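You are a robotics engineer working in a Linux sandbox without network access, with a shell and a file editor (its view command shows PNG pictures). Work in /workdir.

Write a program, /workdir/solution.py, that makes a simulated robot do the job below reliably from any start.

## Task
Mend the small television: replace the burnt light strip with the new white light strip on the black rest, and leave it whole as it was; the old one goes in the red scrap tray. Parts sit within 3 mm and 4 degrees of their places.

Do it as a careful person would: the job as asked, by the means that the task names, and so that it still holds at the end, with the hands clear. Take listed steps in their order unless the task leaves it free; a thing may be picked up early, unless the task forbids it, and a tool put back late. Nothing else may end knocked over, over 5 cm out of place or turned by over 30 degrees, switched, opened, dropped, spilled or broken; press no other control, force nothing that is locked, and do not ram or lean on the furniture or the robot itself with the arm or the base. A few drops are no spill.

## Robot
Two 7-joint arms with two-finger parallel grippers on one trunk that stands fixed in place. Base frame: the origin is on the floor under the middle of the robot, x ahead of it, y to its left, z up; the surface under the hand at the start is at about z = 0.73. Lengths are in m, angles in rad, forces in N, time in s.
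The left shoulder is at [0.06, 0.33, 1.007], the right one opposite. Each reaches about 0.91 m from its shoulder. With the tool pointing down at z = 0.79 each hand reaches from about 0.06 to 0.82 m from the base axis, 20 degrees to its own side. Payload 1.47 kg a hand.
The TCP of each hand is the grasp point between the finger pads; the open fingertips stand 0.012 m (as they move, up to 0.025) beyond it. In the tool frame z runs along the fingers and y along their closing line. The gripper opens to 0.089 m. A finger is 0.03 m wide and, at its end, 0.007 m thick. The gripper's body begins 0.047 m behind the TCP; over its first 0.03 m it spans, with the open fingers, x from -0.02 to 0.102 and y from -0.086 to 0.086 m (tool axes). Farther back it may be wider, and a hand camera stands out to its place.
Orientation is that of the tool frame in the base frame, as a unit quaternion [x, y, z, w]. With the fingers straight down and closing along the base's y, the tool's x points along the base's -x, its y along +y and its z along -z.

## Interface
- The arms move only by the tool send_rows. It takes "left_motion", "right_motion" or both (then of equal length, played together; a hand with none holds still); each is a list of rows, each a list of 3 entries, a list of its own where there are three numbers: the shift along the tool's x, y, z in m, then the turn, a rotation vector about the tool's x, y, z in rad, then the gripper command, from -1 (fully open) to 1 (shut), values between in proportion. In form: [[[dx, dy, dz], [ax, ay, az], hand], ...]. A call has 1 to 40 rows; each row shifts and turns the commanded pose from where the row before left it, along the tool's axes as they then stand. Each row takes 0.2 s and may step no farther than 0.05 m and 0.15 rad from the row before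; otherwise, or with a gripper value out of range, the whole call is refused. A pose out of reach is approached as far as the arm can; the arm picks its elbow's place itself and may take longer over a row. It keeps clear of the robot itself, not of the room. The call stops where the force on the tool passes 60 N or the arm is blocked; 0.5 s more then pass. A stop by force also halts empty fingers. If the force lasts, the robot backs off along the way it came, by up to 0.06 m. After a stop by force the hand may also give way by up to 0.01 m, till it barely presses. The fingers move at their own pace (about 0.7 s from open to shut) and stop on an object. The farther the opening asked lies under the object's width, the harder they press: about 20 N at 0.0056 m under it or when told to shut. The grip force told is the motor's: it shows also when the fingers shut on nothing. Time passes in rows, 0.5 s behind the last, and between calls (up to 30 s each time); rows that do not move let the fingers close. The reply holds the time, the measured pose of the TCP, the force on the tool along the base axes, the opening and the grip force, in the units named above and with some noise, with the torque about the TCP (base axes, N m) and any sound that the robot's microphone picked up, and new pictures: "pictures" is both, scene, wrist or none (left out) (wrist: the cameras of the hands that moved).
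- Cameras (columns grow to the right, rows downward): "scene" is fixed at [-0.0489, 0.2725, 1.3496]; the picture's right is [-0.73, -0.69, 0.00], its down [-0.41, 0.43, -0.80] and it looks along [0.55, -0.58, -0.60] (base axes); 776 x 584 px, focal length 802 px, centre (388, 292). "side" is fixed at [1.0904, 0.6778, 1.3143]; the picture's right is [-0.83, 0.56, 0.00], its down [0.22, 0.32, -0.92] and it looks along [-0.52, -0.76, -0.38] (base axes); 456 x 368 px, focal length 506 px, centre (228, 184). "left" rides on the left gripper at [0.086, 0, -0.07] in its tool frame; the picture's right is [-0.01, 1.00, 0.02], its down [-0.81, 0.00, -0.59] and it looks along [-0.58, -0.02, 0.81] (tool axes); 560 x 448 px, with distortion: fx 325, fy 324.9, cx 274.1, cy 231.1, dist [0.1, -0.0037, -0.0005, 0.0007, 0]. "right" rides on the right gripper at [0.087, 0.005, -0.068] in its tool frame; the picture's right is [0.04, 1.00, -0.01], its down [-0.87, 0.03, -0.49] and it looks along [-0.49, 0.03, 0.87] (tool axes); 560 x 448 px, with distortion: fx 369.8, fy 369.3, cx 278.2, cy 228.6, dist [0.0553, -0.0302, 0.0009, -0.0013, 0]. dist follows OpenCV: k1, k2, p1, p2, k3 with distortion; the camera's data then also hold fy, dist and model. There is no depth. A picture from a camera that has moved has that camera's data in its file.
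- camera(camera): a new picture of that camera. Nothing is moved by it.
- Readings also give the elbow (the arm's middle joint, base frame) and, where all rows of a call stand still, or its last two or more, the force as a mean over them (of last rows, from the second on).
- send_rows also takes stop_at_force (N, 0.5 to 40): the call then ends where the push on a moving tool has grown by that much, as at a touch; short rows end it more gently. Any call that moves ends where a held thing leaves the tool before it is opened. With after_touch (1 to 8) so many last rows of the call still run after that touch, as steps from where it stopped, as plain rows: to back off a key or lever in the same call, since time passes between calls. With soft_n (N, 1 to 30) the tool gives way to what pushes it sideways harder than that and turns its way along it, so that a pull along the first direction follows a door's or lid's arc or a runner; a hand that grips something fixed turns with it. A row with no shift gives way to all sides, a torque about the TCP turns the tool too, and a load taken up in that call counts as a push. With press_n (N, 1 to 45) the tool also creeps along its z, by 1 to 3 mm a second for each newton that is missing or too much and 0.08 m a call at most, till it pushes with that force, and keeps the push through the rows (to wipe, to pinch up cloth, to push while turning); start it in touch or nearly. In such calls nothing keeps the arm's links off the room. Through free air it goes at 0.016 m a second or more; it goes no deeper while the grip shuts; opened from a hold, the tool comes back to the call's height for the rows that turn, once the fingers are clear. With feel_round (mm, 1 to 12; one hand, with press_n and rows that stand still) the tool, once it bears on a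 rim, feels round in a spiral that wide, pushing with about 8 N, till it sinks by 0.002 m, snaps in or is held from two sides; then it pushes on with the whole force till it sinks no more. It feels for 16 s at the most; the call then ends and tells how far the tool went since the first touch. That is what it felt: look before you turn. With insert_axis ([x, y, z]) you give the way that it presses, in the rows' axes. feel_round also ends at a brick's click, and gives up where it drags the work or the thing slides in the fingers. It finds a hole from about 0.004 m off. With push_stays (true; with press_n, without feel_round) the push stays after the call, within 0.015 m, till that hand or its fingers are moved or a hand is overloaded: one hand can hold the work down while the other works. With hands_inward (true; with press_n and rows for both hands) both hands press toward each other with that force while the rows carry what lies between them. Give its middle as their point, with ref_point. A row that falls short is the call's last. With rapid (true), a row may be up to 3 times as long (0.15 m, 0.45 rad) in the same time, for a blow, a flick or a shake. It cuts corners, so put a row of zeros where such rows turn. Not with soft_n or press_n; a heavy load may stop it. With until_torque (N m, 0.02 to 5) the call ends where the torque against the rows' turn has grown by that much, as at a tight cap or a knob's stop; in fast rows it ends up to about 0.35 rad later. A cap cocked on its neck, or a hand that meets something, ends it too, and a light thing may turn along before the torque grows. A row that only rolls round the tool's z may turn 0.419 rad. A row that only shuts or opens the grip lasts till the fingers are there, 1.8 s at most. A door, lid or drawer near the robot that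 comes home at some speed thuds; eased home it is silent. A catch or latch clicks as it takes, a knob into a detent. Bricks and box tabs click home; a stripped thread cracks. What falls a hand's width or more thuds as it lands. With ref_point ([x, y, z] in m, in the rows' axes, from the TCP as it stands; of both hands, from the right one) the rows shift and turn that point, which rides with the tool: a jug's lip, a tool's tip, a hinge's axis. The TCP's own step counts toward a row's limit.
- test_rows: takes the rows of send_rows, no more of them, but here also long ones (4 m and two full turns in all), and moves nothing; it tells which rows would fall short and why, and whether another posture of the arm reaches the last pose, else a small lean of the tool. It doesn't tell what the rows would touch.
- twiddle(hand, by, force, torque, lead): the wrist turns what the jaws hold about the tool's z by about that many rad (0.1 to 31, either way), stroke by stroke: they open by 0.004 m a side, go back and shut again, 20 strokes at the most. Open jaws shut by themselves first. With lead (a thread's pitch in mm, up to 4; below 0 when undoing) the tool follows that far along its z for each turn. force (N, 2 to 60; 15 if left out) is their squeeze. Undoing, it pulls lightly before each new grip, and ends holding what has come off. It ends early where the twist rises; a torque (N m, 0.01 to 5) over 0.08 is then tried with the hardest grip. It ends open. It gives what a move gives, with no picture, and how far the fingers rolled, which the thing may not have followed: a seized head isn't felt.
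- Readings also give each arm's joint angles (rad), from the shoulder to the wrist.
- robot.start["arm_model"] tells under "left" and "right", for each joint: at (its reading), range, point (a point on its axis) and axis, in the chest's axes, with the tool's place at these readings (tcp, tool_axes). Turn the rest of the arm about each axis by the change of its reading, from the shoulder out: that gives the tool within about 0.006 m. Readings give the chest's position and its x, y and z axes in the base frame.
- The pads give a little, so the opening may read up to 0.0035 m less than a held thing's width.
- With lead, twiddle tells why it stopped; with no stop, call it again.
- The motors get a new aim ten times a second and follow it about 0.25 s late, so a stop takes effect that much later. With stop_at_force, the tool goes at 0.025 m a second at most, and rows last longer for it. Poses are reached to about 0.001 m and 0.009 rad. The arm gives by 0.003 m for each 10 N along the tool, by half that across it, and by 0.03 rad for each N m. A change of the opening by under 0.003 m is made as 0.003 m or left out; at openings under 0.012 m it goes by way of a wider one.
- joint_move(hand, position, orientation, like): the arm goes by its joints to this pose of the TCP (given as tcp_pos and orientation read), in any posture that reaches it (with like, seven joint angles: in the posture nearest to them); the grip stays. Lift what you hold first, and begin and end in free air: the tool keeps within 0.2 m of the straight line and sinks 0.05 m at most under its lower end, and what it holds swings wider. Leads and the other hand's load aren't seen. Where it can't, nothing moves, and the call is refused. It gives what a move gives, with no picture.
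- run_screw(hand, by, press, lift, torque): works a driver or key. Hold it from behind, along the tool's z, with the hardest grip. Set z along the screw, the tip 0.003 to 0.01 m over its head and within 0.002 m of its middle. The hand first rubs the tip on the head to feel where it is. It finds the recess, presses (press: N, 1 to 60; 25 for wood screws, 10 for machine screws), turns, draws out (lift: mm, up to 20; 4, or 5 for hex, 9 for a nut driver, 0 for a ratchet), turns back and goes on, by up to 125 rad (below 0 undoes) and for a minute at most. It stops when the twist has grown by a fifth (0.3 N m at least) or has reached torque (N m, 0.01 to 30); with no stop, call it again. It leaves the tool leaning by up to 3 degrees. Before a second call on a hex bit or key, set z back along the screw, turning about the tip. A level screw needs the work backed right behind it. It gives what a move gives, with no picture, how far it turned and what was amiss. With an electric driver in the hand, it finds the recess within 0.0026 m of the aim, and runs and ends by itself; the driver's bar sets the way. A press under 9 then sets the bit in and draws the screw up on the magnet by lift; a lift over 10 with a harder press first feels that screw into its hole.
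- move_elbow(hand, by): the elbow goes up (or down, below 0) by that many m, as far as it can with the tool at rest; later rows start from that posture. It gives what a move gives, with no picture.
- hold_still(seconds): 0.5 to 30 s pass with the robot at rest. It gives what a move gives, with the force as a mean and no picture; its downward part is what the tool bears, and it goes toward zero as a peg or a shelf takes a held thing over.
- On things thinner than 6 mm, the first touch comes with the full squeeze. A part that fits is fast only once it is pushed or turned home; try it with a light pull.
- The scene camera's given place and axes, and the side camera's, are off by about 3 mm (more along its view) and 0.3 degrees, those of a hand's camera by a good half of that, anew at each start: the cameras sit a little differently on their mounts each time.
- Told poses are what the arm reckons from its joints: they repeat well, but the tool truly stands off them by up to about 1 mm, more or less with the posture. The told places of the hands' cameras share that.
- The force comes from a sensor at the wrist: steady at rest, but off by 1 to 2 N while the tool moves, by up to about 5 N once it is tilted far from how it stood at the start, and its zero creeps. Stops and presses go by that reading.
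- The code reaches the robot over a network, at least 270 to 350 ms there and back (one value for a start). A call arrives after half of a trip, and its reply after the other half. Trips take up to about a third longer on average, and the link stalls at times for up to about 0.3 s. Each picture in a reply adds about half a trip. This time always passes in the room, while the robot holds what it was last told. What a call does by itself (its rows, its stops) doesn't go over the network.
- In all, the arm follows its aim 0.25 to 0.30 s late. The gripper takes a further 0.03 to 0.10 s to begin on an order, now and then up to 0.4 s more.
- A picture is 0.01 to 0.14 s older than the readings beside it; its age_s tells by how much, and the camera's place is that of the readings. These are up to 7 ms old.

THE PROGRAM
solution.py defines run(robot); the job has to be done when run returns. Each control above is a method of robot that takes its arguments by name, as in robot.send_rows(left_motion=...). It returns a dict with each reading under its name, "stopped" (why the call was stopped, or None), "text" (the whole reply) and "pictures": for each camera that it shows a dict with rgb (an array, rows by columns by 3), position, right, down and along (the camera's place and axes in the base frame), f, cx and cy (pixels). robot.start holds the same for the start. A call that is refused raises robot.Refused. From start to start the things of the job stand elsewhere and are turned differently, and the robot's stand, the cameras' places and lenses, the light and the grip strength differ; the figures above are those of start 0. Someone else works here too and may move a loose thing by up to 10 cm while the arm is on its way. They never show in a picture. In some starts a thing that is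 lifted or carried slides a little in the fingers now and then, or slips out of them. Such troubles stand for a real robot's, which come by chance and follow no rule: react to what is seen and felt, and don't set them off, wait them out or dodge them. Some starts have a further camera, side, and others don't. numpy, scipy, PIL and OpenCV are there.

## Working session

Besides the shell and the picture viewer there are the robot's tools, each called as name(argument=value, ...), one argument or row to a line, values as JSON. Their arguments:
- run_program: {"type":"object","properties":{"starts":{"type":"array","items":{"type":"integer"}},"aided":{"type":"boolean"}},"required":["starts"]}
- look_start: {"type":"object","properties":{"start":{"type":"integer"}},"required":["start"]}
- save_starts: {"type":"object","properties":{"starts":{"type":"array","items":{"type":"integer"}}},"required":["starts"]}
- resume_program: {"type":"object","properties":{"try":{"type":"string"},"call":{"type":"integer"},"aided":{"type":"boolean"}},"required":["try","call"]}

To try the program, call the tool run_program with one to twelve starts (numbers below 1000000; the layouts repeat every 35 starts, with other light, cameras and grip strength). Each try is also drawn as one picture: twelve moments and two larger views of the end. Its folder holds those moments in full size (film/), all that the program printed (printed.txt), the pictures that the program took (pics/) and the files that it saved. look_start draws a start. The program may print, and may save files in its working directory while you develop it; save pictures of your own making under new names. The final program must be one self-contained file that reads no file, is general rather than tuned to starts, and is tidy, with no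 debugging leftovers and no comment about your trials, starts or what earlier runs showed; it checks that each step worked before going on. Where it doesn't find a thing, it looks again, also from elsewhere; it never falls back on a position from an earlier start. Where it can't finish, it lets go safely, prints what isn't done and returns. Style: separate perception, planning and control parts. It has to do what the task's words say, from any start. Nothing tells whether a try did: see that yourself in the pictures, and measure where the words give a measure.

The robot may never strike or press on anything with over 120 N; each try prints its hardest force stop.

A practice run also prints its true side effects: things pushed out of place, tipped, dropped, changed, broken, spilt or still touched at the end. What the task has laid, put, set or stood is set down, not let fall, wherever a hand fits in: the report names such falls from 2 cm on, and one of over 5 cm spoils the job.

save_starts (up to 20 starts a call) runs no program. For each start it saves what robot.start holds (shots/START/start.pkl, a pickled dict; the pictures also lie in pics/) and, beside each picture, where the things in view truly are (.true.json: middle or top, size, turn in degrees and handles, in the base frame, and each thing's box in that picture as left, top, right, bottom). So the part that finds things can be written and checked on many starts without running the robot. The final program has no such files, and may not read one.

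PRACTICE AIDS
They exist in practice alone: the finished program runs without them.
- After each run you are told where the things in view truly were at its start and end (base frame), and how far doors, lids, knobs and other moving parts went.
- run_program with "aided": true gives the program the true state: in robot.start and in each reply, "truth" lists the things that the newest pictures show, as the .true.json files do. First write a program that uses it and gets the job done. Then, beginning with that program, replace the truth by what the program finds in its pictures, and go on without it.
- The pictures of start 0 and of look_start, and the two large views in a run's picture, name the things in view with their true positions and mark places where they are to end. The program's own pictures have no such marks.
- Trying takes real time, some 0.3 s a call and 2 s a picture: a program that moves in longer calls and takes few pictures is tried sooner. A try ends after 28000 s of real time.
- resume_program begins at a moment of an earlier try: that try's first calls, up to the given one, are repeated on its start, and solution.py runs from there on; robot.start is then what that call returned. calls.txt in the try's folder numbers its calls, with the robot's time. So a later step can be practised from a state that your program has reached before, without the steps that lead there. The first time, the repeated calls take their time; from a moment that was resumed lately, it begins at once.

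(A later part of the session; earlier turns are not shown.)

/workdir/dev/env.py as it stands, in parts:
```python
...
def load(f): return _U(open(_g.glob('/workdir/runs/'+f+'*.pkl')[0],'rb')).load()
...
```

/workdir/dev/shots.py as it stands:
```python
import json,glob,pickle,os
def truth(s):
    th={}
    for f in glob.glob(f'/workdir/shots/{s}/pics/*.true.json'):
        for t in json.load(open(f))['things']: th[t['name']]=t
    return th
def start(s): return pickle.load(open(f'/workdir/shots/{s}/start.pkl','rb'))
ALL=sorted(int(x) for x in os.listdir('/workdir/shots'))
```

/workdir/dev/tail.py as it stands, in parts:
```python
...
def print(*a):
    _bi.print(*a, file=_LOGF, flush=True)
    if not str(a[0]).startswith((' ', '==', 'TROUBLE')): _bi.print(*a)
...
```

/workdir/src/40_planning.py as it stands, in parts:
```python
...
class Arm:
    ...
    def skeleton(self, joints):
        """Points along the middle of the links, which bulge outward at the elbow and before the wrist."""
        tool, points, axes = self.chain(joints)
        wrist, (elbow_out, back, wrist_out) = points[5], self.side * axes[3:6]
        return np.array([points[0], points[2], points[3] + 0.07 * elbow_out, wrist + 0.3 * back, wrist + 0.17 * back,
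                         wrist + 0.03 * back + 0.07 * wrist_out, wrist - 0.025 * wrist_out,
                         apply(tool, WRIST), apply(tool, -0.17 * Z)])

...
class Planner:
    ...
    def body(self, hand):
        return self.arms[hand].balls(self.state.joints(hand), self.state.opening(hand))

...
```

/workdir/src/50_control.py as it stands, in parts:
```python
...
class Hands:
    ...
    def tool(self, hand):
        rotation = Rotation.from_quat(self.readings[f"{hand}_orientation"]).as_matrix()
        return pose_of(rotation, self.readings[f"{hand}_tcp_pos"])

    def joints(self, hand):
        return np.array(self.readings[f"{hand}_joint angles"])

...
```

```bash
cd /workdir && awk '/== step 7 /{p=1} /== step 8 /{p=0} p' runs/048_start75/log.txt | cut -c1-200 | tail -14; grep -h "would meet" runs/0[34]*/log.txt | grep -v "p\[0.284" | cut -c1-250 | head; python - <<'E'
exec(open('dev/env.py').read())
for st in ('state8_120','state8_125'):
    r=load('048_start75/'+st)
    p=r.planner
    L,R=p.body('left'),p.body('right')
    D=cdist(L[:,:3],R[:,:3])-L[:,3:]-R[:,3]
    i,j=np.unravel_index(D.argmin(),D.shape)
    print(D.min(),L[i],R[j],r.hands.joints('left'),r.hands.joints('right'))
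    print(p.arms['left'].skeleton(r.hands.joints('left')));print(p.arms['right'].skeleton(r.hands.joints('right'))); print(r.hands.tool('left'))
E
```

```text
  111 send_ l24 t246 p[0.3393, -0.2498, 0.7573] F[-0.1, -0.2, 0.0] w0.0157 q3=0.12 q7=-0.58 ['touch']
     short burnt strip 1.1
  112 send_ l2 t247 p[0.3393, -0.2498, 0.7573] F[-0.13, 0.05, -0.03] w0.0299 q3=0.12 q7=-0.58 
  113 send_ l3 t249 p[0.339, -0.2496, 0.8169] F[-0.1, 0.3, -0.1] w0.0299 q3=0.13 q7=-0.59 
  114 look left
     saw burnt strip [ 0.3389 -0.2499  0.7317] [-11.1   0.    0.2] size 1.0365 n56 1.00 moved [-0.1 -0.3  0.9] ERR [ 0.9  1.1 -0.4] -0.1
  115 send_ l2 t253 p[0.3388, -0.249, 0.869] F[-0.1, 0.1, -0.4] w0.0299 q3=0.14 q7=-0.59 
  116 joint l t257 p[0.2764, -0.2088, 0.8736] F[0.8, -0.4, 0.1] w0.0299 q3=0.00 q7=1.83 
  117 send_ l1 t258 p[0.2766, -0.209, 0.8618] F[0.6, -0.7, -0.3] w0.0299 q3=-0.01 q7=1.86 
  118 look left
     saw scrap tray [ 0.3385 -0.2486  0.7474] [-11.4  -0.    0. ] size 1.0422 n110 1.00 moved [-0.6  0.9  0. ] ERR [ 0.5  0.4 -1. ] 0.6
  119 send_ l2 t261 p[0.2848, -0.2146, 0.8118] F[0.7, -0.3, -0.2] w0.0299 q3=-0.04 q7=2.00 
  120 look left
     saw burnt strip [ 0.3378 -0.251   0.7313] [-11.1  -0.1   0.1] size 1.0365 n56 1.00 moved [-1.2 -1.1 -0.3] ERR [-0.2  0.  -0.7] -0.1
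  86 send_ r14 t199 p[0.1624, 0.0573, 0.9707] F[0.1, 0.0, -0.3] w0.0000 q3=0.93 q7=2.18 ["right hand out of reach, approached as far as the arm can: row 14 (row 14: the arm would meet the robot's body; short by 0.011 m and 0.017 rad)"]
  103 send_ r14 t243 p[0.1621, 0.058, 0.9713] F[0.1, -0.1, -0.1] w0.0000 q3=0.93 q7=2.18 ["right hand out of reach, approached as far as the arm can: row 14 (row 14: the arm would meet the robot's body; short by 0.011 m and 0.017 rad)"]
  120 send_ r14 t287 p[0.1627, 0.0574, 0.9716] F[-0.2, 0.0, 0.2] w0.0000 q3=0.92 q7=2.18 ["right hand out of reach, approached as far as the arm can: row 14 (row 14: the arm would meet the robot's body; short by 0.011 m and 0.017 rad)"]
  137 send_ r14 t332 p[0.1625, 0.0572, 0.971] F[-0.2, 0.0, 0.0] w0.0000 q3=0.93 q7=2.18 ["right hand out of reach, approached as far as the arm can: row 14 (row 14: the arm would meet the robot's body; short by 0.011 m and 0.017 rad)"]
0.07225772451565052 [ 0.1371 -0.154   1.      0.06  ] [ 0.0602 -0.3301  1.0071  0.06  ] [ 1.321  0.464 -0.04   2.026 -1.276  0.538  1.998] [-0.082  0.007 -0.093  1.695  0.002  1.44  -1.571]
[[ 0.06    0.3299  1.0071]
 [ 0.0924  0.2029  1.2692]
 [ 0.1732  0.1777  1.2469]
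 [ 0.1305  0.074   1.2589]
 [ 0.1545 -0.0011  1.1556]
 [ 0.2142 -0.1276  1.0853]
 [ 0.1738 -0.0831  1.0058]
 [ 0.1371 -0.154   1.    ]
 [ 0.1831 -0.1728  0.9412]]
[[ 0.0602 -0.3301  1.0071]
 [ 0.0622 -0.3302  1.3001]
 [ 0.1018 -0.4084  1.2998]
 [ 0.1654 -0.3485  1.371 ]
 [ 0.2923 -0.3709  1.3539]
 [ 0.4168 -0.464   1.3355]
 [ 0.4626 -0.3756  1.3317]
 [ 0.5331 -0.4134  1.3319]
 [ 0.5331 -0.4133  1.2549]]
[[ 0.7058 -0.3817  0.5968  0.2848]
 [-0.2927 -0.9243 -0.245  -0.2146]
 [ 0.6451 -0.0018 -0.7641  0.8118]
 [ 0.      0.      0.      1.    ]]
0.04985066387292024 [ 0.2891 -0.2478  1.0017  0.012 ] [ 0.3357 -0.2904  1.04    0.012 ] [ 1.304  0.393 -0.014  2.039 -1.199  0.569  1.904] [ 0.093 -0.614 -0.002  2.309 -0.003  1.443 -1.567]
[[ 0.06    0.3299  1.0071]
 [ 0.0896  0.2217  1.2778]
 [ 0.1704  0.1944  1.2581]
 [ 0.1269  0.092   1.2759]
 [ 0.1508  0.0107  1.1773]
 [ 0.2145 -0.1174  1.1137]
 [ 0.1686 -0.081   1.0331]
 [ 0.137  -0.1546  1.0323]
 [ 0.1829 -0.1735  0.9734]]
[[ 0.0602 -0.3301  1.0071]
 [-0.1079 -0.3458  1.2466]
 [-0.0587 -0.4117  1.2767]
 [-0.0136 -0.3374  1.3484]
 [ 0.1149 -0.3255  1.3323]
 [ 0.2596 -0.3825  1.3151]
 [ 0.2806 -0.2851  1.3112]
 [ 0.3585 -0.303   1.3117]
 [ 0.3588 -0.3031  1.2347]]
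[[ 0.7058 -0.3817  0.5968  0.2845]
 [-0.2927 -0.9243 -0.245  -0.2149]
 [ 0.6451 -0.0018 -0.7641  0.8436]
 [ 0.      0.      0.      1.    ]]
```

```bash
cd /workdir && wc -l src/* && cat src/40_planning.py
```

```text
   149 src/10_geometry.py
   235 src/20_view.py
   246 src/30_parts.py
   253 src/35_finding.py
   492 src/40_planning.py
   121 src/50_control.py
   447 src/60_skills.py
   259 src/70_job.py
  2202 total

# =============================================================================
# Planning
# =============================================================================

YAWS = np.radians(np.arange(0, 360, 22.5))
TRAVEL_HEIGHT = 0.12     # of an empty hand above the table
HOVER = 0.06             # of a hand above its grip, for a last look
WRIST = -0.247 * Z       # in the tool frame
ARM_GAP = 0.015          # between the balls that cover the two arms
NOTHING = np.zeros((0, 4))
STATION_RINGS = (0.22, 0.22), (0.3, 0.34), (0.38, 0.18), (0.48, 0.36), (0.55, 0.2)    # reach and height


def cheapest(options, further_cost):
    """Of (cost, option) pairs, the option with the least cost plus further cost; None if all are infinite."""
    best, least = None, np.inf
    for cost, option in sorted(options, key=lambda pair: pair[0]):
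        if cost >= least:
            break
        total = cost + further_cost(option)
        if total < least:
            best, least = option, total
    return best


def gap_between(balls, others):
    return (cdist(balls[:, :3], others[:, :3]) - balls[:, 3:] - others[:, 3]).min(initial=np.inf)


def rim_of(points):
    """Points along the four sides of the level rectangle that encloses these points at their top."""
    corners = np.insert(cv2.boxPoints(cv2.minAreaRect(np.float32(points[:, :2]))), 2, points[:, 2].max(), axis=1)
    return np.linspace(corners, np.roll(corners, 1, 0), 6, axis=1).reshape(-1, 3)


def hidden_share(eye, rim, balls):
    """How much of a rim the balls hide from an eye: of its long or of its short sides, whichever is more."""
    rays, middles = rim - eye, balls[:, :3] - eye
    along = middles @ unit(rays).T
    hits = (np.sum(middles ** 2, 1)[:, None] - along ** 2 < balls[:, 3:] ** 2) & (along > 0) & (balls[:, 2:3] > rim[0, 2] + 0.01)
    return hits.any(0).reshape(2, 2, -1).mean((0, 2)).max()


def overlap(corners, others):
    """Whether two convex bodies overlap as seen from above."""
    outlines = (cv2.convexHull(np.float32(1000 * points[:, :2])) for points in (corners, others))
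    return cv2.intersectConvexConvex(*outlines)[0] > 0


class Arm:
    """One arm's kinematics. Postures are kept inside the joints' ranges, with the elbow up."""
    RANGE = np.array([(-2.3, 2.3), (-1.5, 1.9), (-1, 1), (0.55, 3.1), (-1.9, 1.9), (-0.45, 2.55), (-2.75, 2.75)])
    USED_JOINTS = [0, 1, 3, 4, 5, 6]

    def __init__(self, start, hand):
        model = start["arm_model"][hand]
        chest = pose_of(np.transpose(start["chest axes"]), start["chest position"])
        self.told_joints = np.array(model["at"])
        self.points, self.axes = apply(chest, model["point"]), unit(np.array(model["axis"]) @ chest[:3, :3].T)
        self.told_tool = chest @ pose_of(Rotation.from_matrix(np.transpose(model["tool_axes"])).as_matrix(), model["tcp"])
        self.shoulder, self.side = self.points[0], SIDE[hand]

    def chain(self, joints):
        """The tool's pose, and a point and the direction of each joint's axis."""
        moved, points, axes = np.eye(4), [], []
        for point, axis, angle in zip(self.points, self.axes, joints - self.told_joints):
            points.append(apply(moved, point))
            axes.append(moved[:3, :3] @ axis)
            rotation = cv2.Rodrigues(axis * angle)[0]
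            moved = moved @ pose_of(rotation, point - rotation @ point)
        return moved @ self.told_tool, np.array(points), np.array(axes)

    def leeway(self, joints):
        return min(np.min(joints - self.RANGE[:, 0]), np.min(self.RANGE[:, 1] - joints))

    def posture(self, tool):
        """Joint angles that reach this pose, or None."""
        wrist = apply(tool, WRIST) - self.shoulder
        if np.linalg.norm(wrist) > 0.72:
            return None
        bearing, sign = np.arctan2(wrist[1], wrist[0]), np.sign(self.axes[0, 2])
        roll = (bearing - yaw_of(tool)) % (2 * np.pi) - np.pi
        joints = np.array([sign * bearing, 0.4, 0, 1.8, 0, 1.0, sign * roll])
        for _ in range(18):
            reached, points, axes = self.chain(joints)
            error = np.append(tool[:3, 3] - reached[:3, 3], 0.3 * rotation_vector(tool @ inverse(reached)))
            if np.linalg.norm(error) < 2e-4:
                joints = (joints + np.pi) % (2 * np.pi) - np.pi
                return joints if self.leeway(joints) > 0 else None
            jacobian = np.hstack([np.cross(axes, reached[:3, 3] - points), 0.3 * axes])[self.USED_JOINTS]
            step = np.linalg.solve(jacobian @ jacobian.T + 1e-5 * np.eye(6), jacobian @ error)
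            joints[self.USED_JOINTS] += step * min(1, 0.5 / np.abs(step).max())
        return None

    def skeleton(self, joints):
        """Points along the middle of the links, which bulge outward at the elbow and before the wrist."""
        tool, points, axes = self.chain(joints)
        wrist, (elbow_out, back, wrist_out) = points[5], self.side * axes[3:6]
        return np.array([points[0], points[2], points[3] + 0.07 * elbow_out, wrist + 0.3 * back, wrist + 0.17 * back,
                         wrist + 0.03 * back + 0.07 * wrist_out, wrist - 0.025 * wrist_out,
                         apply(tool, WRIST), apply(tool, -0.17 * Z)])

    def balls(self, joints, opening):
        """Rows of x, y, z and radius that cover the hand and the links."""
        skeleton = self.skeleton(joints)
        links = np.vstack([np.linspace(start, end, 2 + int(np.linalg.norm(end - start) / 0.05))
                           for start, end in zip(skeleton, skeleton[1:])])
        hand = apply(self.chain(joints)[0], hand_points(round(opening, 3), 0.03))
        return np.vstack([np.insert(hand, 3, 0.012, axis=1), np.insert(links, 3, 0.06, axis=1)])


def open_width(part):
    """How far the fingers open to go round a part."""
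    return round(part.grip_width + (0.022 if isinstance(part, Panel) else 0.014), 3)


def pinch(part, spot, yaw, lean, rise):
    """Fingers round a spot of a part, down to its height. Leaning ones take it nearer to their lower corner,
    where their end has risen by `rise`."""
    inset = np.clip(rise / max(abs(np.sin(lean)), 1e-9), 0.005, FINGER_HALF_WIDTH)
    contact = shift(np.sign(lean) * (inset - FINGER_HALF_WIDTH), 0, tip_length(part.grip_width))
    return shift(*spot) @ raised(downward(yaw, lean), inset * abs(np.sin(lean))) @ inverse(contact)


def grips(part):
    """Ways to hold a part, as (cost, the tool's pose in the part's frame)."""
    if isinstance(part, Panel):    # by the middle of a long side of its frame
        for side, yaw, lean, y in itertools.product((-1, 1), (-np.pi / 2, np.pi / 2), (0, -0.12, 0.12), (0, -0.02, 0.02)):
            spot = side * (part.half[0] - part.rim / 2), y, 0.0015 - part.depth
            yield 0.3 * (side > 0) + 4 * abs(lean) + 30 * abs(y), pinch(part, spot, yaw, lean, 1)
        return
    gap, rise = (0.0002, 0.0012) if isinstance(part, Strip) else (0.0035, 0.002)    # a strip by its middle lens
    for yaw, lean in itertools.product(YAWS, np.radians([0, 8, -8, 16, -16, 24, -24, 32, 40])):
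        yield abs(lean) + 0.3 * abs(np.cos(yaw)), pinch(part, gap * Z, yaw, lean, rise)


def pries(screen, case):
    """Ways to pry the screen off, as (cost, grip, prop, the propped wall's normal) in the screen's frame.

    One hand grips the frame in a near corner. The other, shut and slanting, presses its fingertips against
    the case's wall just below, so that their friction holds the case down.
    """
    fingertips = box_corners((-FINGER_HALF_WIDTH, FINGER_HALF_WIDTH), (-0.007, 0.007), (tip_length(0.0),))
    for corner, axis, lean, roll, swing, slant in itertools.product(
            (-X - Y, -X + Y), (X, Y), (0, -0.12, -0.24), (-1, 1), np.linspace(-0.75, 0.75, 7), (0.87, 0.75)):
        outward = corner * axis
        yaw = np.arctan2(outward[1], outward[0])
        spot = corner * np.append(screen.half - screen.rim / 2, 0) - outward * (screen.rim / 2 + FINGER_HALF_WIDTH + 0.003)
        grip = pinch(screen, spot + (0.0015 - screen.depth) * Z, yaw, lean, 1)
        slanted = turn(Z, yaw + swing) @ turn(Y, slant) @ downward(roll * np.pi / 2)
        tips = apply(slanted, fingertips)
        foremost = tips[tips @ outward < np.min(tips @ outward) + 1e-4].mean(0)
        contact = corner * np.append(case.half, 0) - 0.014 * (corner - outward) + (screen.bottom - 0.006) * Z
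        cost = 0.05 * abs(outward[0]) - lean + 0.25 * abs(swing) - 0.5 * slant
        yield cost, grip, shift(*contact - foremost) @ slanted, outward


def approach_to(prop, outward):
    """Where the propping hand waits, and from where it feels for the wall."""
    return shift(*0.1 * outward + 0.08 * Z) @ prop, shift(*0.008 * outward) @ prop


@dataclass
class Route:
    """Straight up to `leave`, by the joints through the (pose, posture) stations, and straight on to the target."""
    leave: np.ndarray
    stations: list
    swept: np.ndarray


class Planner:
    """Chooses poses and paths. `state` tells the hands' joints, poses and openings and is only read."""

    def __init__(self, start, state):
        self.state, self.bench = state, None
        self.arms = {hand: Arm(start, hand) for hand in HANDS}
        self.cameras = {hand: View(start["pictures"][hand]) for hand in HANDS}
        self.known_open = np.vstack([self.body(hand)[:, :2] for hand in HANDS])
        self.bounds = self.wall = self.stations = None
        self.vain_eyes, self.tried_grips = [], []    # of the step at hand: a further attempt looks and grips elsewhere

    def forget_attempts(self):
        self.vain_eyes, self.tried_grips = [], []

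    def use(self, bench):
        """The hands keep over the mat and where the robot has been; the links keep off the wall at the mat's end."""
        self.bench = bench
        i, j = np.nonzero(bench.bare_mat)
        mat = np.vstack([np.column_stack([bench.grid.xs[i], bench.grid.ys[j]]), bench.case.corners(margin=0.03)[:, :2]])
        hull = ConvexHull(np.vstack([self.known_open, mat]))
        self.known_open, self.bounds = hull.points[hull.vertices], hull.equations
        yaw = np.radians((cv2.minAreaRect(np.float32(1000 * mat))[2] + 45) % 90 - 45)
        to_wall = np.array([np.sin(yaw), -np.cos(yaw)])
        self.wall = to_wall, max(np.max(mat @ to_wall) + 0.035, self.arms["right"].shoulder[:2] @ to_wall + 0.071)
        self.stations = {hand: list(self.spread_stations(hand, yaw)) for hand in HANDS}

    def spread_stations(self, hand, ahead):
        """(pose, posture) pairs well above the table, from the outside inward, to wait at or to pass through."""
        for bearing, (reach, height), roll in itertools.product(
                ahead + np.radians(np.arange(75, -46, -15)) * SIDE[hand], STATION_RINGS, (1, 2, 3)):
            tool = (level((*self.arms[hand].shoulder[:2], self.bench.table + height), bearing)
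                    @ shift(reach) @ downward(roll * np.pi / 2))
            posture = self.posture(hand, tool) if tool[0, 3] > 0.2 and self.has_room(tool, FULL_OPENING, 0.02) else None
            if posture is not None:
                yield tool, posture

    def out_of_bounds(self, points):
        return np.max(points[:, :2] @ self.bounds[:, :2].T + self.bounds[:, 2])

    def wall_gap(self, hand, joints):
        to_wall, limit = self.wall
        return limit - np.max(self.arms[hand].skeleton(joints)[:, :2] @ to_wall)

    def posture(self, hand, tool):
        """Joint angles that reach this pose with room to spare, or None."""
        joints = self.arms[hand].posture(tool)
        fine = joints is not None and self.arms[hand].leeway(joints) > 0.12 and self.wall_gap(hand, joints) > 0
        return joints if fine else None

    def body(self, hand):
        return self.arms[hand].balls(self.state.joints(hand), self.state.opening(hand))

    def bodies_at(self, hand, tools, opening):
        arm = self.arms[hand]
        postures = [arm.posture(tool) for tool in tools]
        return np.vstack([arm.balls(self.state.joints(hand) if joints is None else joints, opening) for joints in postures])

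    def effort(self, hand, *tools):
        """A small cost for going to these poses in turn, and for nearness to the wall; infinite if one is out of reach."""
        joints, cost = self.state.joints(hand), 0.0
        for index, tool in enumerate(tools):
            posture = self.posture(hand, tool)
            if posture is None or (index and abs(posture[6] - joints[6]) > 2.5):
                return np.inf
            joints, cost = posture, cost + self.swing_cost(hand, joints, posture)
        return cost

    def swing_cost(self, hand, joints, posture):
        return 0.015 * np.abs(posture - joints).sum() + 2 * max(0.0, 0.025 - self.wall_gap(hand, posture))

    def station_gaps(self, hand, room):
        """(gap, pose, posture) of each station, with the gap that an arm waiting there leaves to a room."""
        for tool, posture in self.stations[hand]:
            yield gap_between(self.arms[hand].balls(posture, self.state.opening(hand)), room), tool, posture

    def crowding(self, hand, room):
        """A cost if the other arm has to leave this room; infinite if it has nowhere to go."""
        if gap_between(room, self.body(OTHER[hand])) > 2 * ARM_GAP:
            return 0.0
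        return next((cost for least, cost in ((0.11, 0.05), (0.05, 0.3))
                     if any(gap > least for gap, _, _ in self.station_gaps(OTHER[hand], room))), np.inf)

    def has_room(self, tool, opening, margin, ignoring=()):
        """Whether a hand stays off the table, the parts, the walls and the leaflet that leans behind the set."""
        points = apply(tool, hand_points(round(opening, 3), 0.006 if margin < 0.005 else 0.015))
        case, heights = self.bench.case, points[:, 2] - self.bench.table
        behind = apply(inverse(case.pose), points)[:, 0] - case.half[0]
        if heights.min() < margin or np.any(behind > 0.7 * heights) or self.out_of_bounds(points) > 0.08:
            return False
        for part in self.bench.placed_parts():
            if part not in ignoring:
                local = apply(inverse(part.pose), points[heights < 0.12 + margin])
                blocks = (grown(block, margin).T for block in part.blocks())
                if any(np.all((local > low) & (local < high), 1).any() for low, high in blocks):
                    return False
        return True

    def swing_room(self, hand, postures, opening, obstacle):
        """Balls that cover an arm as it swings through these postures; None if it would meet something.
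        An arm that is already near the wall or the obstacle only mustn't get nearer."""
        arm = self.arms[hand]
        swept = [arm.balls(postures[0], opening)]
        least_wall_gap = min(-0.008, self.wall_gap(hand, postures[0]) - 0.002)
< truncated lines 285-288 >
...opening))
                if (gap_between(swept[-1], obstacle) < least_gap or self.wall_gap(hand, joints) < least_wall_gap
                        or not self.has_room(arm.chain(joints)[0], opening, 0.02)):
                    return None
        return np.vstack(swept[1:])

    def route(self, hand, target, opening, obstacle=NOTHING, detours=True):
        """An empty hand's way to a pose: straight, else in one swing above the parts, else in two. None if blocked."""
        start, opening = self.state.tool(hand), round(opening, 3)
        arrived = self.bodies_at(hand, [target], opening)
        if gap_between(arrived, obstacle) < ARM_GAP:
            return None
        if self.is_near(hand, target):
            line = steps_between(start, target, 9)
            swept = self.bodies_at(hand, line[1::2], opening)
            if (self.effort(hand, *line[1::2]) < np.inf and all(self.has_room(tool, opening, 0.005) for tool in line)
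                    and gap_between(swept, obstacle) > ARM_GAP):
                return Route(start, [], swept)
        leave, arm = self.aloft(start, opening), self.arms[hand]
        first, last = arm.posture(leave), arm.posture(self.aloft(target, opening))
        if last is None:
            return None
        if first is None or difference(start, leave)[0] < 0.005:
            first = self.state.joints(hand)
        for vias in itertools.chain([[]], self.detours(hand, first, last) if detours else []):
            swept = self.swing_room(hand, [first, *vias, last], opening, obstacle)
            if swept is not None:
                stations = [(arm.chain(joints)[0], joints) for joints in (*vias, last)]
                return Route(leave, stations, np.vstack([swept, arrived]))
        return None

    def is_near(self, hand, target):
        """Whether a pose is near enough for a straight line; on a long one the elbow drifts sideways."""
        posture = self.posture(hand, target)
        if posture is None:
            return False
        change = np.abs(posture - self.state.joints(hand))
        return change.sum() < 2.7 and (change[[0, 2]].sum() < 0.3 or difference(self.state.tool(hand), target)[0] < 0.07)

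    def aloft(self, tool, opening):
        lowest = apply(tool, hand_points(round(opening, 3), 0.03))[:, 2].min()
        return raised(tool, max(0, self.bench.table + TRAVEL_HEIGHT - lowest))

    def detours(self, hand, first, last):
        """Lists of postures to pass through, the shortest first: a station, or the arm drawn aside, up or in."""
        options = [[posture] for _, posture in self.stations[hand]]
        for aside, (shoulder, elbow) in itertools.product((0, -0.3, 0.3, -0.6, 0.6), ((0, 0), (-0.3, 0), (-0.45, 0.45), (0, -0.3))):
            drawn = np.array([aside, shoulder, 0, elbow, 0, -shoulder - elbow, 0])
            options += [[first + drawn], [last + drawn], [first + drawn, last + drawn]]
        yield from sorted((vias for vias in options if min(map(self.arms[hand].leeway, vias)) > 0),
                          key=lambda vias: np.linalg.norm(np.diff([first, *vias, last], axis=0), axis=1).sum())

    def waiting_pose(self, hand, swept):
        """Where a hand can best wait while the other arm sweeps this room; None if it can't do better than it stands."""
        opening, other, now = self.state.opening(hand), self.body(OTHER[hand]), gap_between(self.body(hand), swept)
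        options = [(self.swing_cost(hand, self.state.joints(hand), posture) - min(gap, 0.1) - 20 * min(gap, 2 * ARM_GAP), tool)
                   for gap, tool, posture in self.station_gaps(hand, swept) if gap > now + 0.005]
        for detours in (False, True):
            for _, tool in sorted(options, key=lambda option: option[0])[:8 if detours else None]:
                if self.route(hand, tool, opening, other, detours):
                    return tool
        return None

    def resting_pose(self, hand):
        """A station high above the table, ahead of the hand's shoulder and a little away from the wall."""
        ahead, joints = self.arms[hand].shoulder + (0.3, 0.06, 0.1), self.state.joints(hand)
        return min(self.stations[hand], key=lambda station: np.linalg.norm(station[0][:3, 3] - ahead)
                   + self.swing_cost(hand, joints, station[1]))[0]

    def viewpoint(self, hands, points, obstacle=NOTHING, unlike=()):
        """A hand, and its pose, whose camera has a clear view of the points from nearby and from other sides than `unlike`."""
        middle, rim, options = points.mean(0), rim_of(points), []
        for hand in hands:
            mount, fingers = self.state.mounts[hand], finger_balls(self.state.opening(hand))
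            in_the_way = np.vstack([obstacle, self.body(OTHER[hand])])
            for yaw, lean, upward in itertools.product(YAWS, (0, 0.35, -0.25, -0.5, 0.7, 1.0), (0.12, 0.3)):
                turned = downward(yaw, lean) @ mount
                sight = turned[:3, :3] @ unit(np.array([0, -upward, 1]))
                repeat = sum(max(0, sight @ unit(middle - eye) - 0.8) for eye in (*unlike, *self.vain_eyes))
                cameras = ((away, pose_of(turned[:3, :3], middle - away * sight)) for away in np.arange(0.17, 0.65, 0.025))
                framing = (pair for pair in cameras if self.cameras[hand].frames(points, pair[1]))
                for away, camera in itertools.islice(framing, 0, 12, 2):
                    tool = camera @ inverse(mount)
                    balls = np.vstack([in_the_way, np.column_stack([apply(tool, fingers[:, :3]), fingers[:, 3]])])
                    hidden = hidden_share(camera[:3, 3], rim, balls)
                    options.append((away + 0.4 * (1 + sight[2]) + 2 * repeat + 1.5 * hidden ** 2, (hand, tool)))

        def further_cost(option):
            hand, tool = option
            effort, opening = self.effort(hand, tool), self.state.opening(hand)
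            if effort == np.inf or not self.has_room(tool, opening, 0.025) or self.posture(hand, self.aloft(tool, opening)) is None:
                return np.inf
            body, across = self.bodies_at(hand, [tool], opening), max(0, -SIDE[hand] * apply(tool, WRIST)[1])
            return effort + 0.5 * across + 2 * self.crowding(hand, body) if gap_between(body, obstacle) > 2 * ARM_GAP else np.inf
        return cheapest(options, further_cost)

    def sidestep(self, hand, points):
        """A pose, turned as the hand is now but well away, from which its camera still takes in the points."""
        def further_cost(tool):
            fine = self.cameras[hand].frames(points, tool @ self.state.mounts[hand]) and self.has_room(tool, FULL_OPENING, 0.04)
            if not fine:
                return np.inf
            return self.effort(hand, tool) + 0.2 * self.crowding(hand, self.bodies_at(hand, [tool], FULL_OPENING))
        directions = unit(box_corners(*[(-1, 0, 1)] * 3))
        return cheapest([(-length, shift(*length * direction) @ self.state.tool(hand))
                         for length in (0.18, 0.14, 0.1) for direction in directions if direction.any()], further_cost)

    def grip_effort(self, hand, part, grip, places):
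        """The cost of holding a part by this grip where it is and at the other places."""
        poses, opening = (part.pose, *places), open_width(part)
        effort = self.effort(hand, *(tool for pose in poses for tool in (self.aloft(pose @ grip, opening), pose @ grip)))
        if effort == np.inf or not all(self.has_room(pose @ grip, opening, 0.001, [part]) for pose in poses):
            return np.inf
        tool = part.pose @ grip
        repeats = sum(difference(tool, tried)[0] < 0.015 and abs(tool[:3, 1] @ tried[:3, 1]) > 0.9 for tried in self.tried_grips)
        room = np.vstack([self.carry_room(hand, part, grip, [pose]) for pose in poses])
        return effort + 0.25 * repeats + self.crowding(hand, room)

    def grip(self, part, *places, hands=HANDS):
        """The hand and the grip with which to bring a part to these places, or None."""
        options = [(cost, (hand, grip)) for cost, grip in grips(part) for hand in hands]
        return cheapest(options, lambda option: self.grip_effort(option[0], part, option[1], places))

    def righting(self, post, place):
        """The hand, the grip and the pose with which to stand a toppled post in a place, or None.
        The hand may not turn far enough, but a post that leans a little tips onto its foot by itself."""
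        above = inverse(post.pose) @ level(apply(post.pose, post.middle), yaw_of(post.pose))
        holds = [(hand, above @ downward(yaw, lean) @ shift(aside, 0, 0.003 - tip_length(post.grip_width))) for hand, yaw, lean, aside
                 in itertools.product(HANDS, (0, np.pi), np.radians(np.arange(-24, 49, 8)), (-0.009, 0, 0.009))]
        holds = [(hand, grip) for hand, grip in holds if self.grip_effort(hand, post, grip, []) < np.inf]
        goals = [(4 * tilt ** 2, level(place[:3, 3] + 0.002 * Z, yaw_of(post.pose) + yaw) @ turn_about(post.half[0] * X, Y, tilt))
                 for tilt in (0, 0.25, 0.45, 0.6) for yaw in np.linspace(-2.4, 2.4, 13)]
        return cheapest([(cost, (*hold, goal)) for cost, goal in goals for hold in holds],
                        lambda option: 0.1 * self.grip_effort(option[0], post, option[1], option[2:]))

    def fingertip_on(self, part, spot):
        """A hand, and its pose in the part's frame, that puts its shut fingertips on a spot; or None."""
        options = [(abs(lean), (hand, shift(*spot) @ downward(yaw, lean) @ shift(z=-tip_length(0.0))))
                   for hand, yaw, lean in itertools.product(HANDS, YAWS, (0, 0.2, -0.2, 0.4))]

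        def further_cost(option):
            hand, tool = option[0], part.pose @ option[1]
            effort = self.effort(hand, self.aloft(tool, 0.0), tool)
            fine = effort < np.inf and self.has_room(tool, 0.0, 0.005, [part])
            return effort + self.crowding(hand, self.bodies_at(hand, [tool], 0.0)) if fine else np.inf
        return cheapest(options, further_cost)

    def pry(self):
        """The pulling hand, its grip, the other hand's prop and the propped wall's normal; or None."""
        screen = self.bench.screen

        def further_cost(option):
            hand, grip, prop, outward = option
            waiting, near = (screen.pose @ pose for pose in approach_to(prop, outward))
            effort = self.effort(OTHER[hand], self.aloft(waiting, 0.0), waiting, near)
            if effort == np.inf or not all(self.has_room(tool, 0.0, 0.001) for tool in (waiting, raised(near, -0.008))):
                return np.inf
            puller = self.bodies_at(hand, [screen.pose @ grip], open_width(screen))
            gaps = [gap_between(puller, self.bodies_at(OTHER[hand], [tool], 0.0)) for tool in (waiting, near)]
            fine = gaps[0] > 2 * ARM_GAP and gaps[1] > -0.015    # the hands' balls are generous
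            return effort + self.grip_effort(hand, screen, grip, []) if fine else np.inf
        return cheapest([(cost, (hand, *way)) for cost, *way in pries(screen, self.bench.case) for hand in HANDS], further_cost)

    def parking_places(self, part):
        """(cost, pose) of the bare places where a panel fits. Other things stand close round the mat, so its edge is shunned."""
        bench, places = self.bench, []
        free = bench.bare.copy()
        for other in bench.placed_parts():
            if other is not part:
                cells = np.column_stack(bench.grid.cells(other.corners(margin=0.005))[::-1])
                cv2.fillConvexPoly(free, cv2.convexHull(cells.astype(np.int32)), 0)
        room, room_on_mat = (bench.grid.inset(area) for area in (free, bench.bare_mat))
        footprint = box_surface((*part.box()[:2], (0, 0)), 0.012)[::2]
        for x, y, yaw in itertools.product(np.arange(-0.2, 0.11, 0.025), np.arange(-0.45, 0.46, 0.01), np.linspace(-1.56, 1.56, 13)):
            pose = bench.on_table(part, bench.case.pose @ level((x, y, 0), yaw))
            cells = bench.grid.cells(apply(pose, footprint))
            if room[cells].min() > 0.008:
                merit = 4 * min(room[cells].min(), 0.04) + 15 * min(room_on_mat[cells].min(), 0.03) + bench.bare_mat[cells].mean()
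                places.append((np.hypot(x, y) + 0.1 * abs(yaw) - merit, pose))
        return places

    def parking(self, part):
        """The hand, the grip and the place with which to lay a panel aside, or None. The diffuser may go onto the screen."""
        bench, places = self.bench, self.parking_places(part)
        if part is bench.diffuser:
            places.append((-2.0, raised(bench.on_table(bench.screen, bench.screen.pose), -part.bottom)))
        holds = [(cost, hand, grip) for hand, (cost, grip) in itertools.product(HANDS, grips(part))
                 if self.grip_effort(hand, part, grip, []) < np.inf]
        options = [(cost + place_cost, (hand, grip, place)) for place_cost, place in places for cost, hand, grip in holds]
        return cheapest(options, lambda option: 0.3 * self.grip_effort(option[0], part, option[1], option[2:]))

    def carry_path(self, part, goal):
        """A held part's poses on a way that skims what lies below and ends just above the goal."""
        case, (length, angle) = self.bench.case, difference(part.pose, goal)
        poses = steps_between(part.pose, goal, int(max(length / 0.025, angle / 0.1)) + 1)
        back = case.pose[:3, 0]    # no corner may swing out toward the leaflet
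        reaches = np.array([np.max(part.corners(pose) @ back) for pose in poses])
        excess = np.maximum(reaches - np.linspace(reaches[0], reaches[-1], len(poses)), 0)
        poses = [shift(*-amount * back) @ pose for pose, amount in zip(poses, excess)]
        others = [other.corners() for other in self.bench.placed_parts() if other is not part]
        tops = np.array([max([self.bench.table + 0.012] + [corners[:, 2].max() for corners in others
                                                           if overlap(part.corners(pose, 0.03), corners)])
                         for pose in poses])
        tops = np.minimum(np.maximum.accumulate(tops), np.maximum.accumulate(tops[::-1])[::-1])
        if isinstance(part, Post) and case.covers(part.corners()):    # it only has to clear the pins and the lenses
            tops[:] = case.pose[2, 3] - case.depth + 0.005
        clearance = 0.025 if isinstance(part, Panel) else 0.01    # a panel may sag in the grip
        return [raised(pose, top + clearance - part.corners(pose)[:, 2].min()) for pose, top in zip(poses, tops)]

    def carry_room(self, hand, part, grip, path):
        """Balls that cover the arm and its load along a path."""
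        stations = path[::3] + path[-1:]
        load = np.vstack([apply(pose, box_surface(part.box(), 0.04)) for pose in stations])
        arm = self.bodies_at(hand, [pose @ grip for pose in stations + [raised(path[-1], HOVER)]], open_width(part))
        return np.vstack([arm, np.insert(load, 3, 0.02, axis=1)])
```

```bash
cd /workdir && cat src/50_control.py
```

```text
# =============================================================================
# Control
# =============================================================================

class Hands:
    """Moves, grips and pictures. Rows count from the commanded pose, so that pose is kept track of as `aims`.

    Each move returns whether it was stopped.
    """
    MOST_ROWS = 40

    def __init__(self, robot):
        self.robot, self.readings = robot, dict(robot.start)
        self.aims = {hand: self.tool(hand) for hand in HANDS}
        self.asked_openings = dict.fromkeys(HANDS, FULL_OPENING)
        self.zero_forces, self.sounds = {hand: np.zeros(3) for hand in HANDS}, ""
        pictures = robot.start["pictures"]
        self.mounts = {hand: inverse(self.tool(hand)) @ View(pictures[hand]).camera for hand in HANDS}
        self.mount_errors = {hand: measure_mount_error([pictures[hand]], [self.tool(hand)])[0] for hand in HANDS}

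    def tool(self, hand):
        rotation = Rotation.from_quat(self.readings[f"{hand}_orientation"]).as_matrix()
        return pose_of(rotation, self.readings[f"{hand}_tcp_pos"])

    def joints(self, hand):
        return np.array(self.readings[f"{hand}_joint angles"])

    def opening(self, hand):
        return float(np.clip(self.readings[f"{hand}_gripper_width"], 0, FULL_OPENING))

    def force(self, hand):
        """The force on a hand, counted from the last `tare`."""
        return self.readings.get(f"{hand}_mean force", self.readings[f"{hand}_ft_force"]) - self.zero_forces[hand]

    def load(self, hand):
        return -self.force(hand)[2]

    def tare(self, hand):
        self.zero_forces[hand] += self.force(hand)

    def heard(self):
        """The sounds since this was last asked."""
        sounds, self.sounds = self.sounds, ""
        return sounds

    def look(self, camera):
        reply = self.robot.camera(camera=camera)
        self.sounds += str(reply.get("heard", ""))
        picture = reply["pictures"][camera]
        if camera not in HANDS:
            return View(picture)
        tool = View(picture).camera @ inverse(self.mounts[camera])
        return View(picture, tool, self.opening(camera), self.mount_errors[camera])

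    def move(self, hand, *poses, step=0.035, **options):
        """Go through the poses in straight lines, `step` m a row at the most."""
        path = [self.aims[hand]]
        for pose in poses:
            length, angle = difference(path[-1], pose)
            path += steps_between(path[-1], pose, int(max(length / step, angle / 0.12)) + 1)[1:]
        stopped = self._send({hand: path}, **options) or difference(path[-1], self.tool(hand))[0] > 0.005
        # The joints' play scatters the readings round the aim, so a free hand's aim follows them only by half.
        self.aims[hand] = between(path[-1], self.tool(hand), 1.0 if stopped else 0.5)
        return stopped

    def touch(self, hand, pose, force=4.0, step=0.0015):
        """Creep toward a pose until something resists with this force."""
        start = self.aims[hand]
        stopped = self.move(hand, pose, step=step, stop_at_force=force)
        if stopped:
            way, gone = pose[:3, 3] - start[:3, 3], self.tool(hand)[:3, 3] - start[:3, 3]
            self.aims[hand] = between(start, pose, gone @ way / (way @ way))
        return stopped

    def strain(self, ways, rows=2):
        """Lead the aims of hands that are held back by what they touch through poses, and let the forces settle."""
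        paths = {hand: [self.aims[hand]] for hand in ways}
        for hand, poses in ways.items():
            for pose in poses:
                paths[hand] += steps_between(paths[hand][-1], pose, rows)[1:]
        stopped = self._send({hand: path + path[-1:] * 3 for hand, path in paths.items()})
        self.aims.update({hand: self.tool(hand) if stopped else path[-1] for hand, path in paths.items()})
        return stopped

    def swing(self, hand, pose, posture):
        """Go to a pose by the joints, or else in a straight line."""
        try:
            reply = self.robot.joint_move(hand=hand, position=pose[:3, 3].tolist(), like=posture.tolist(),
                                          orientation=Rotation.from_matrix(pose[:3, :3]).as_quat().tolist())
        except self.robot.Refused:
            return self.move(hand, pose)
        stopped = self._note(reply)
        self.aims[hand] = self.tool(hand) if stopped else pose
        return stopped

    def set_opening(self, hand, opening):
        if abs(opening - self.asked_openings[hand]) > 0.002:
            self.asked_openings[hand] = opening
            self._send({hand: [self.aims[hand]] * 3})

    def _rows(self, hand, path):
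        command = float(np.clip(1 - 2 * self.asked_openings[hand] / FULL_OPENING, -1, 1))
        changes = (inverse(before) @ after for before, after in zip(path, path[1:]))
        return [[change[:3, 3].round(7).tolist(), rotation_vector(change).round(7).tolist(), command] for change in changes]

    def _send(self, paths, **options):
        for first in range(0, max(map(len, paths.values())) - 1, self.MOST_ROWS):
            motions = {f"{hand}_motion": self._rows(hand, path[first:first + self.MOST_ROWS + 1])
                       for hand, path in paths.items()}
            if self._note(self.robot.send_rows(**motions, **options)):
                return True
        return False

    def _note(self, reply):
        self.readings = {key: value for key, value in self.readings.items() if "mean force" not in key}
        self.readings.update(reply)
        self.sounds += str(reply.get("heard", ""))
        if "leant on" in reply["text"]:
            print("An arm leant on something.")
        return bool(reply["stopped"])
```

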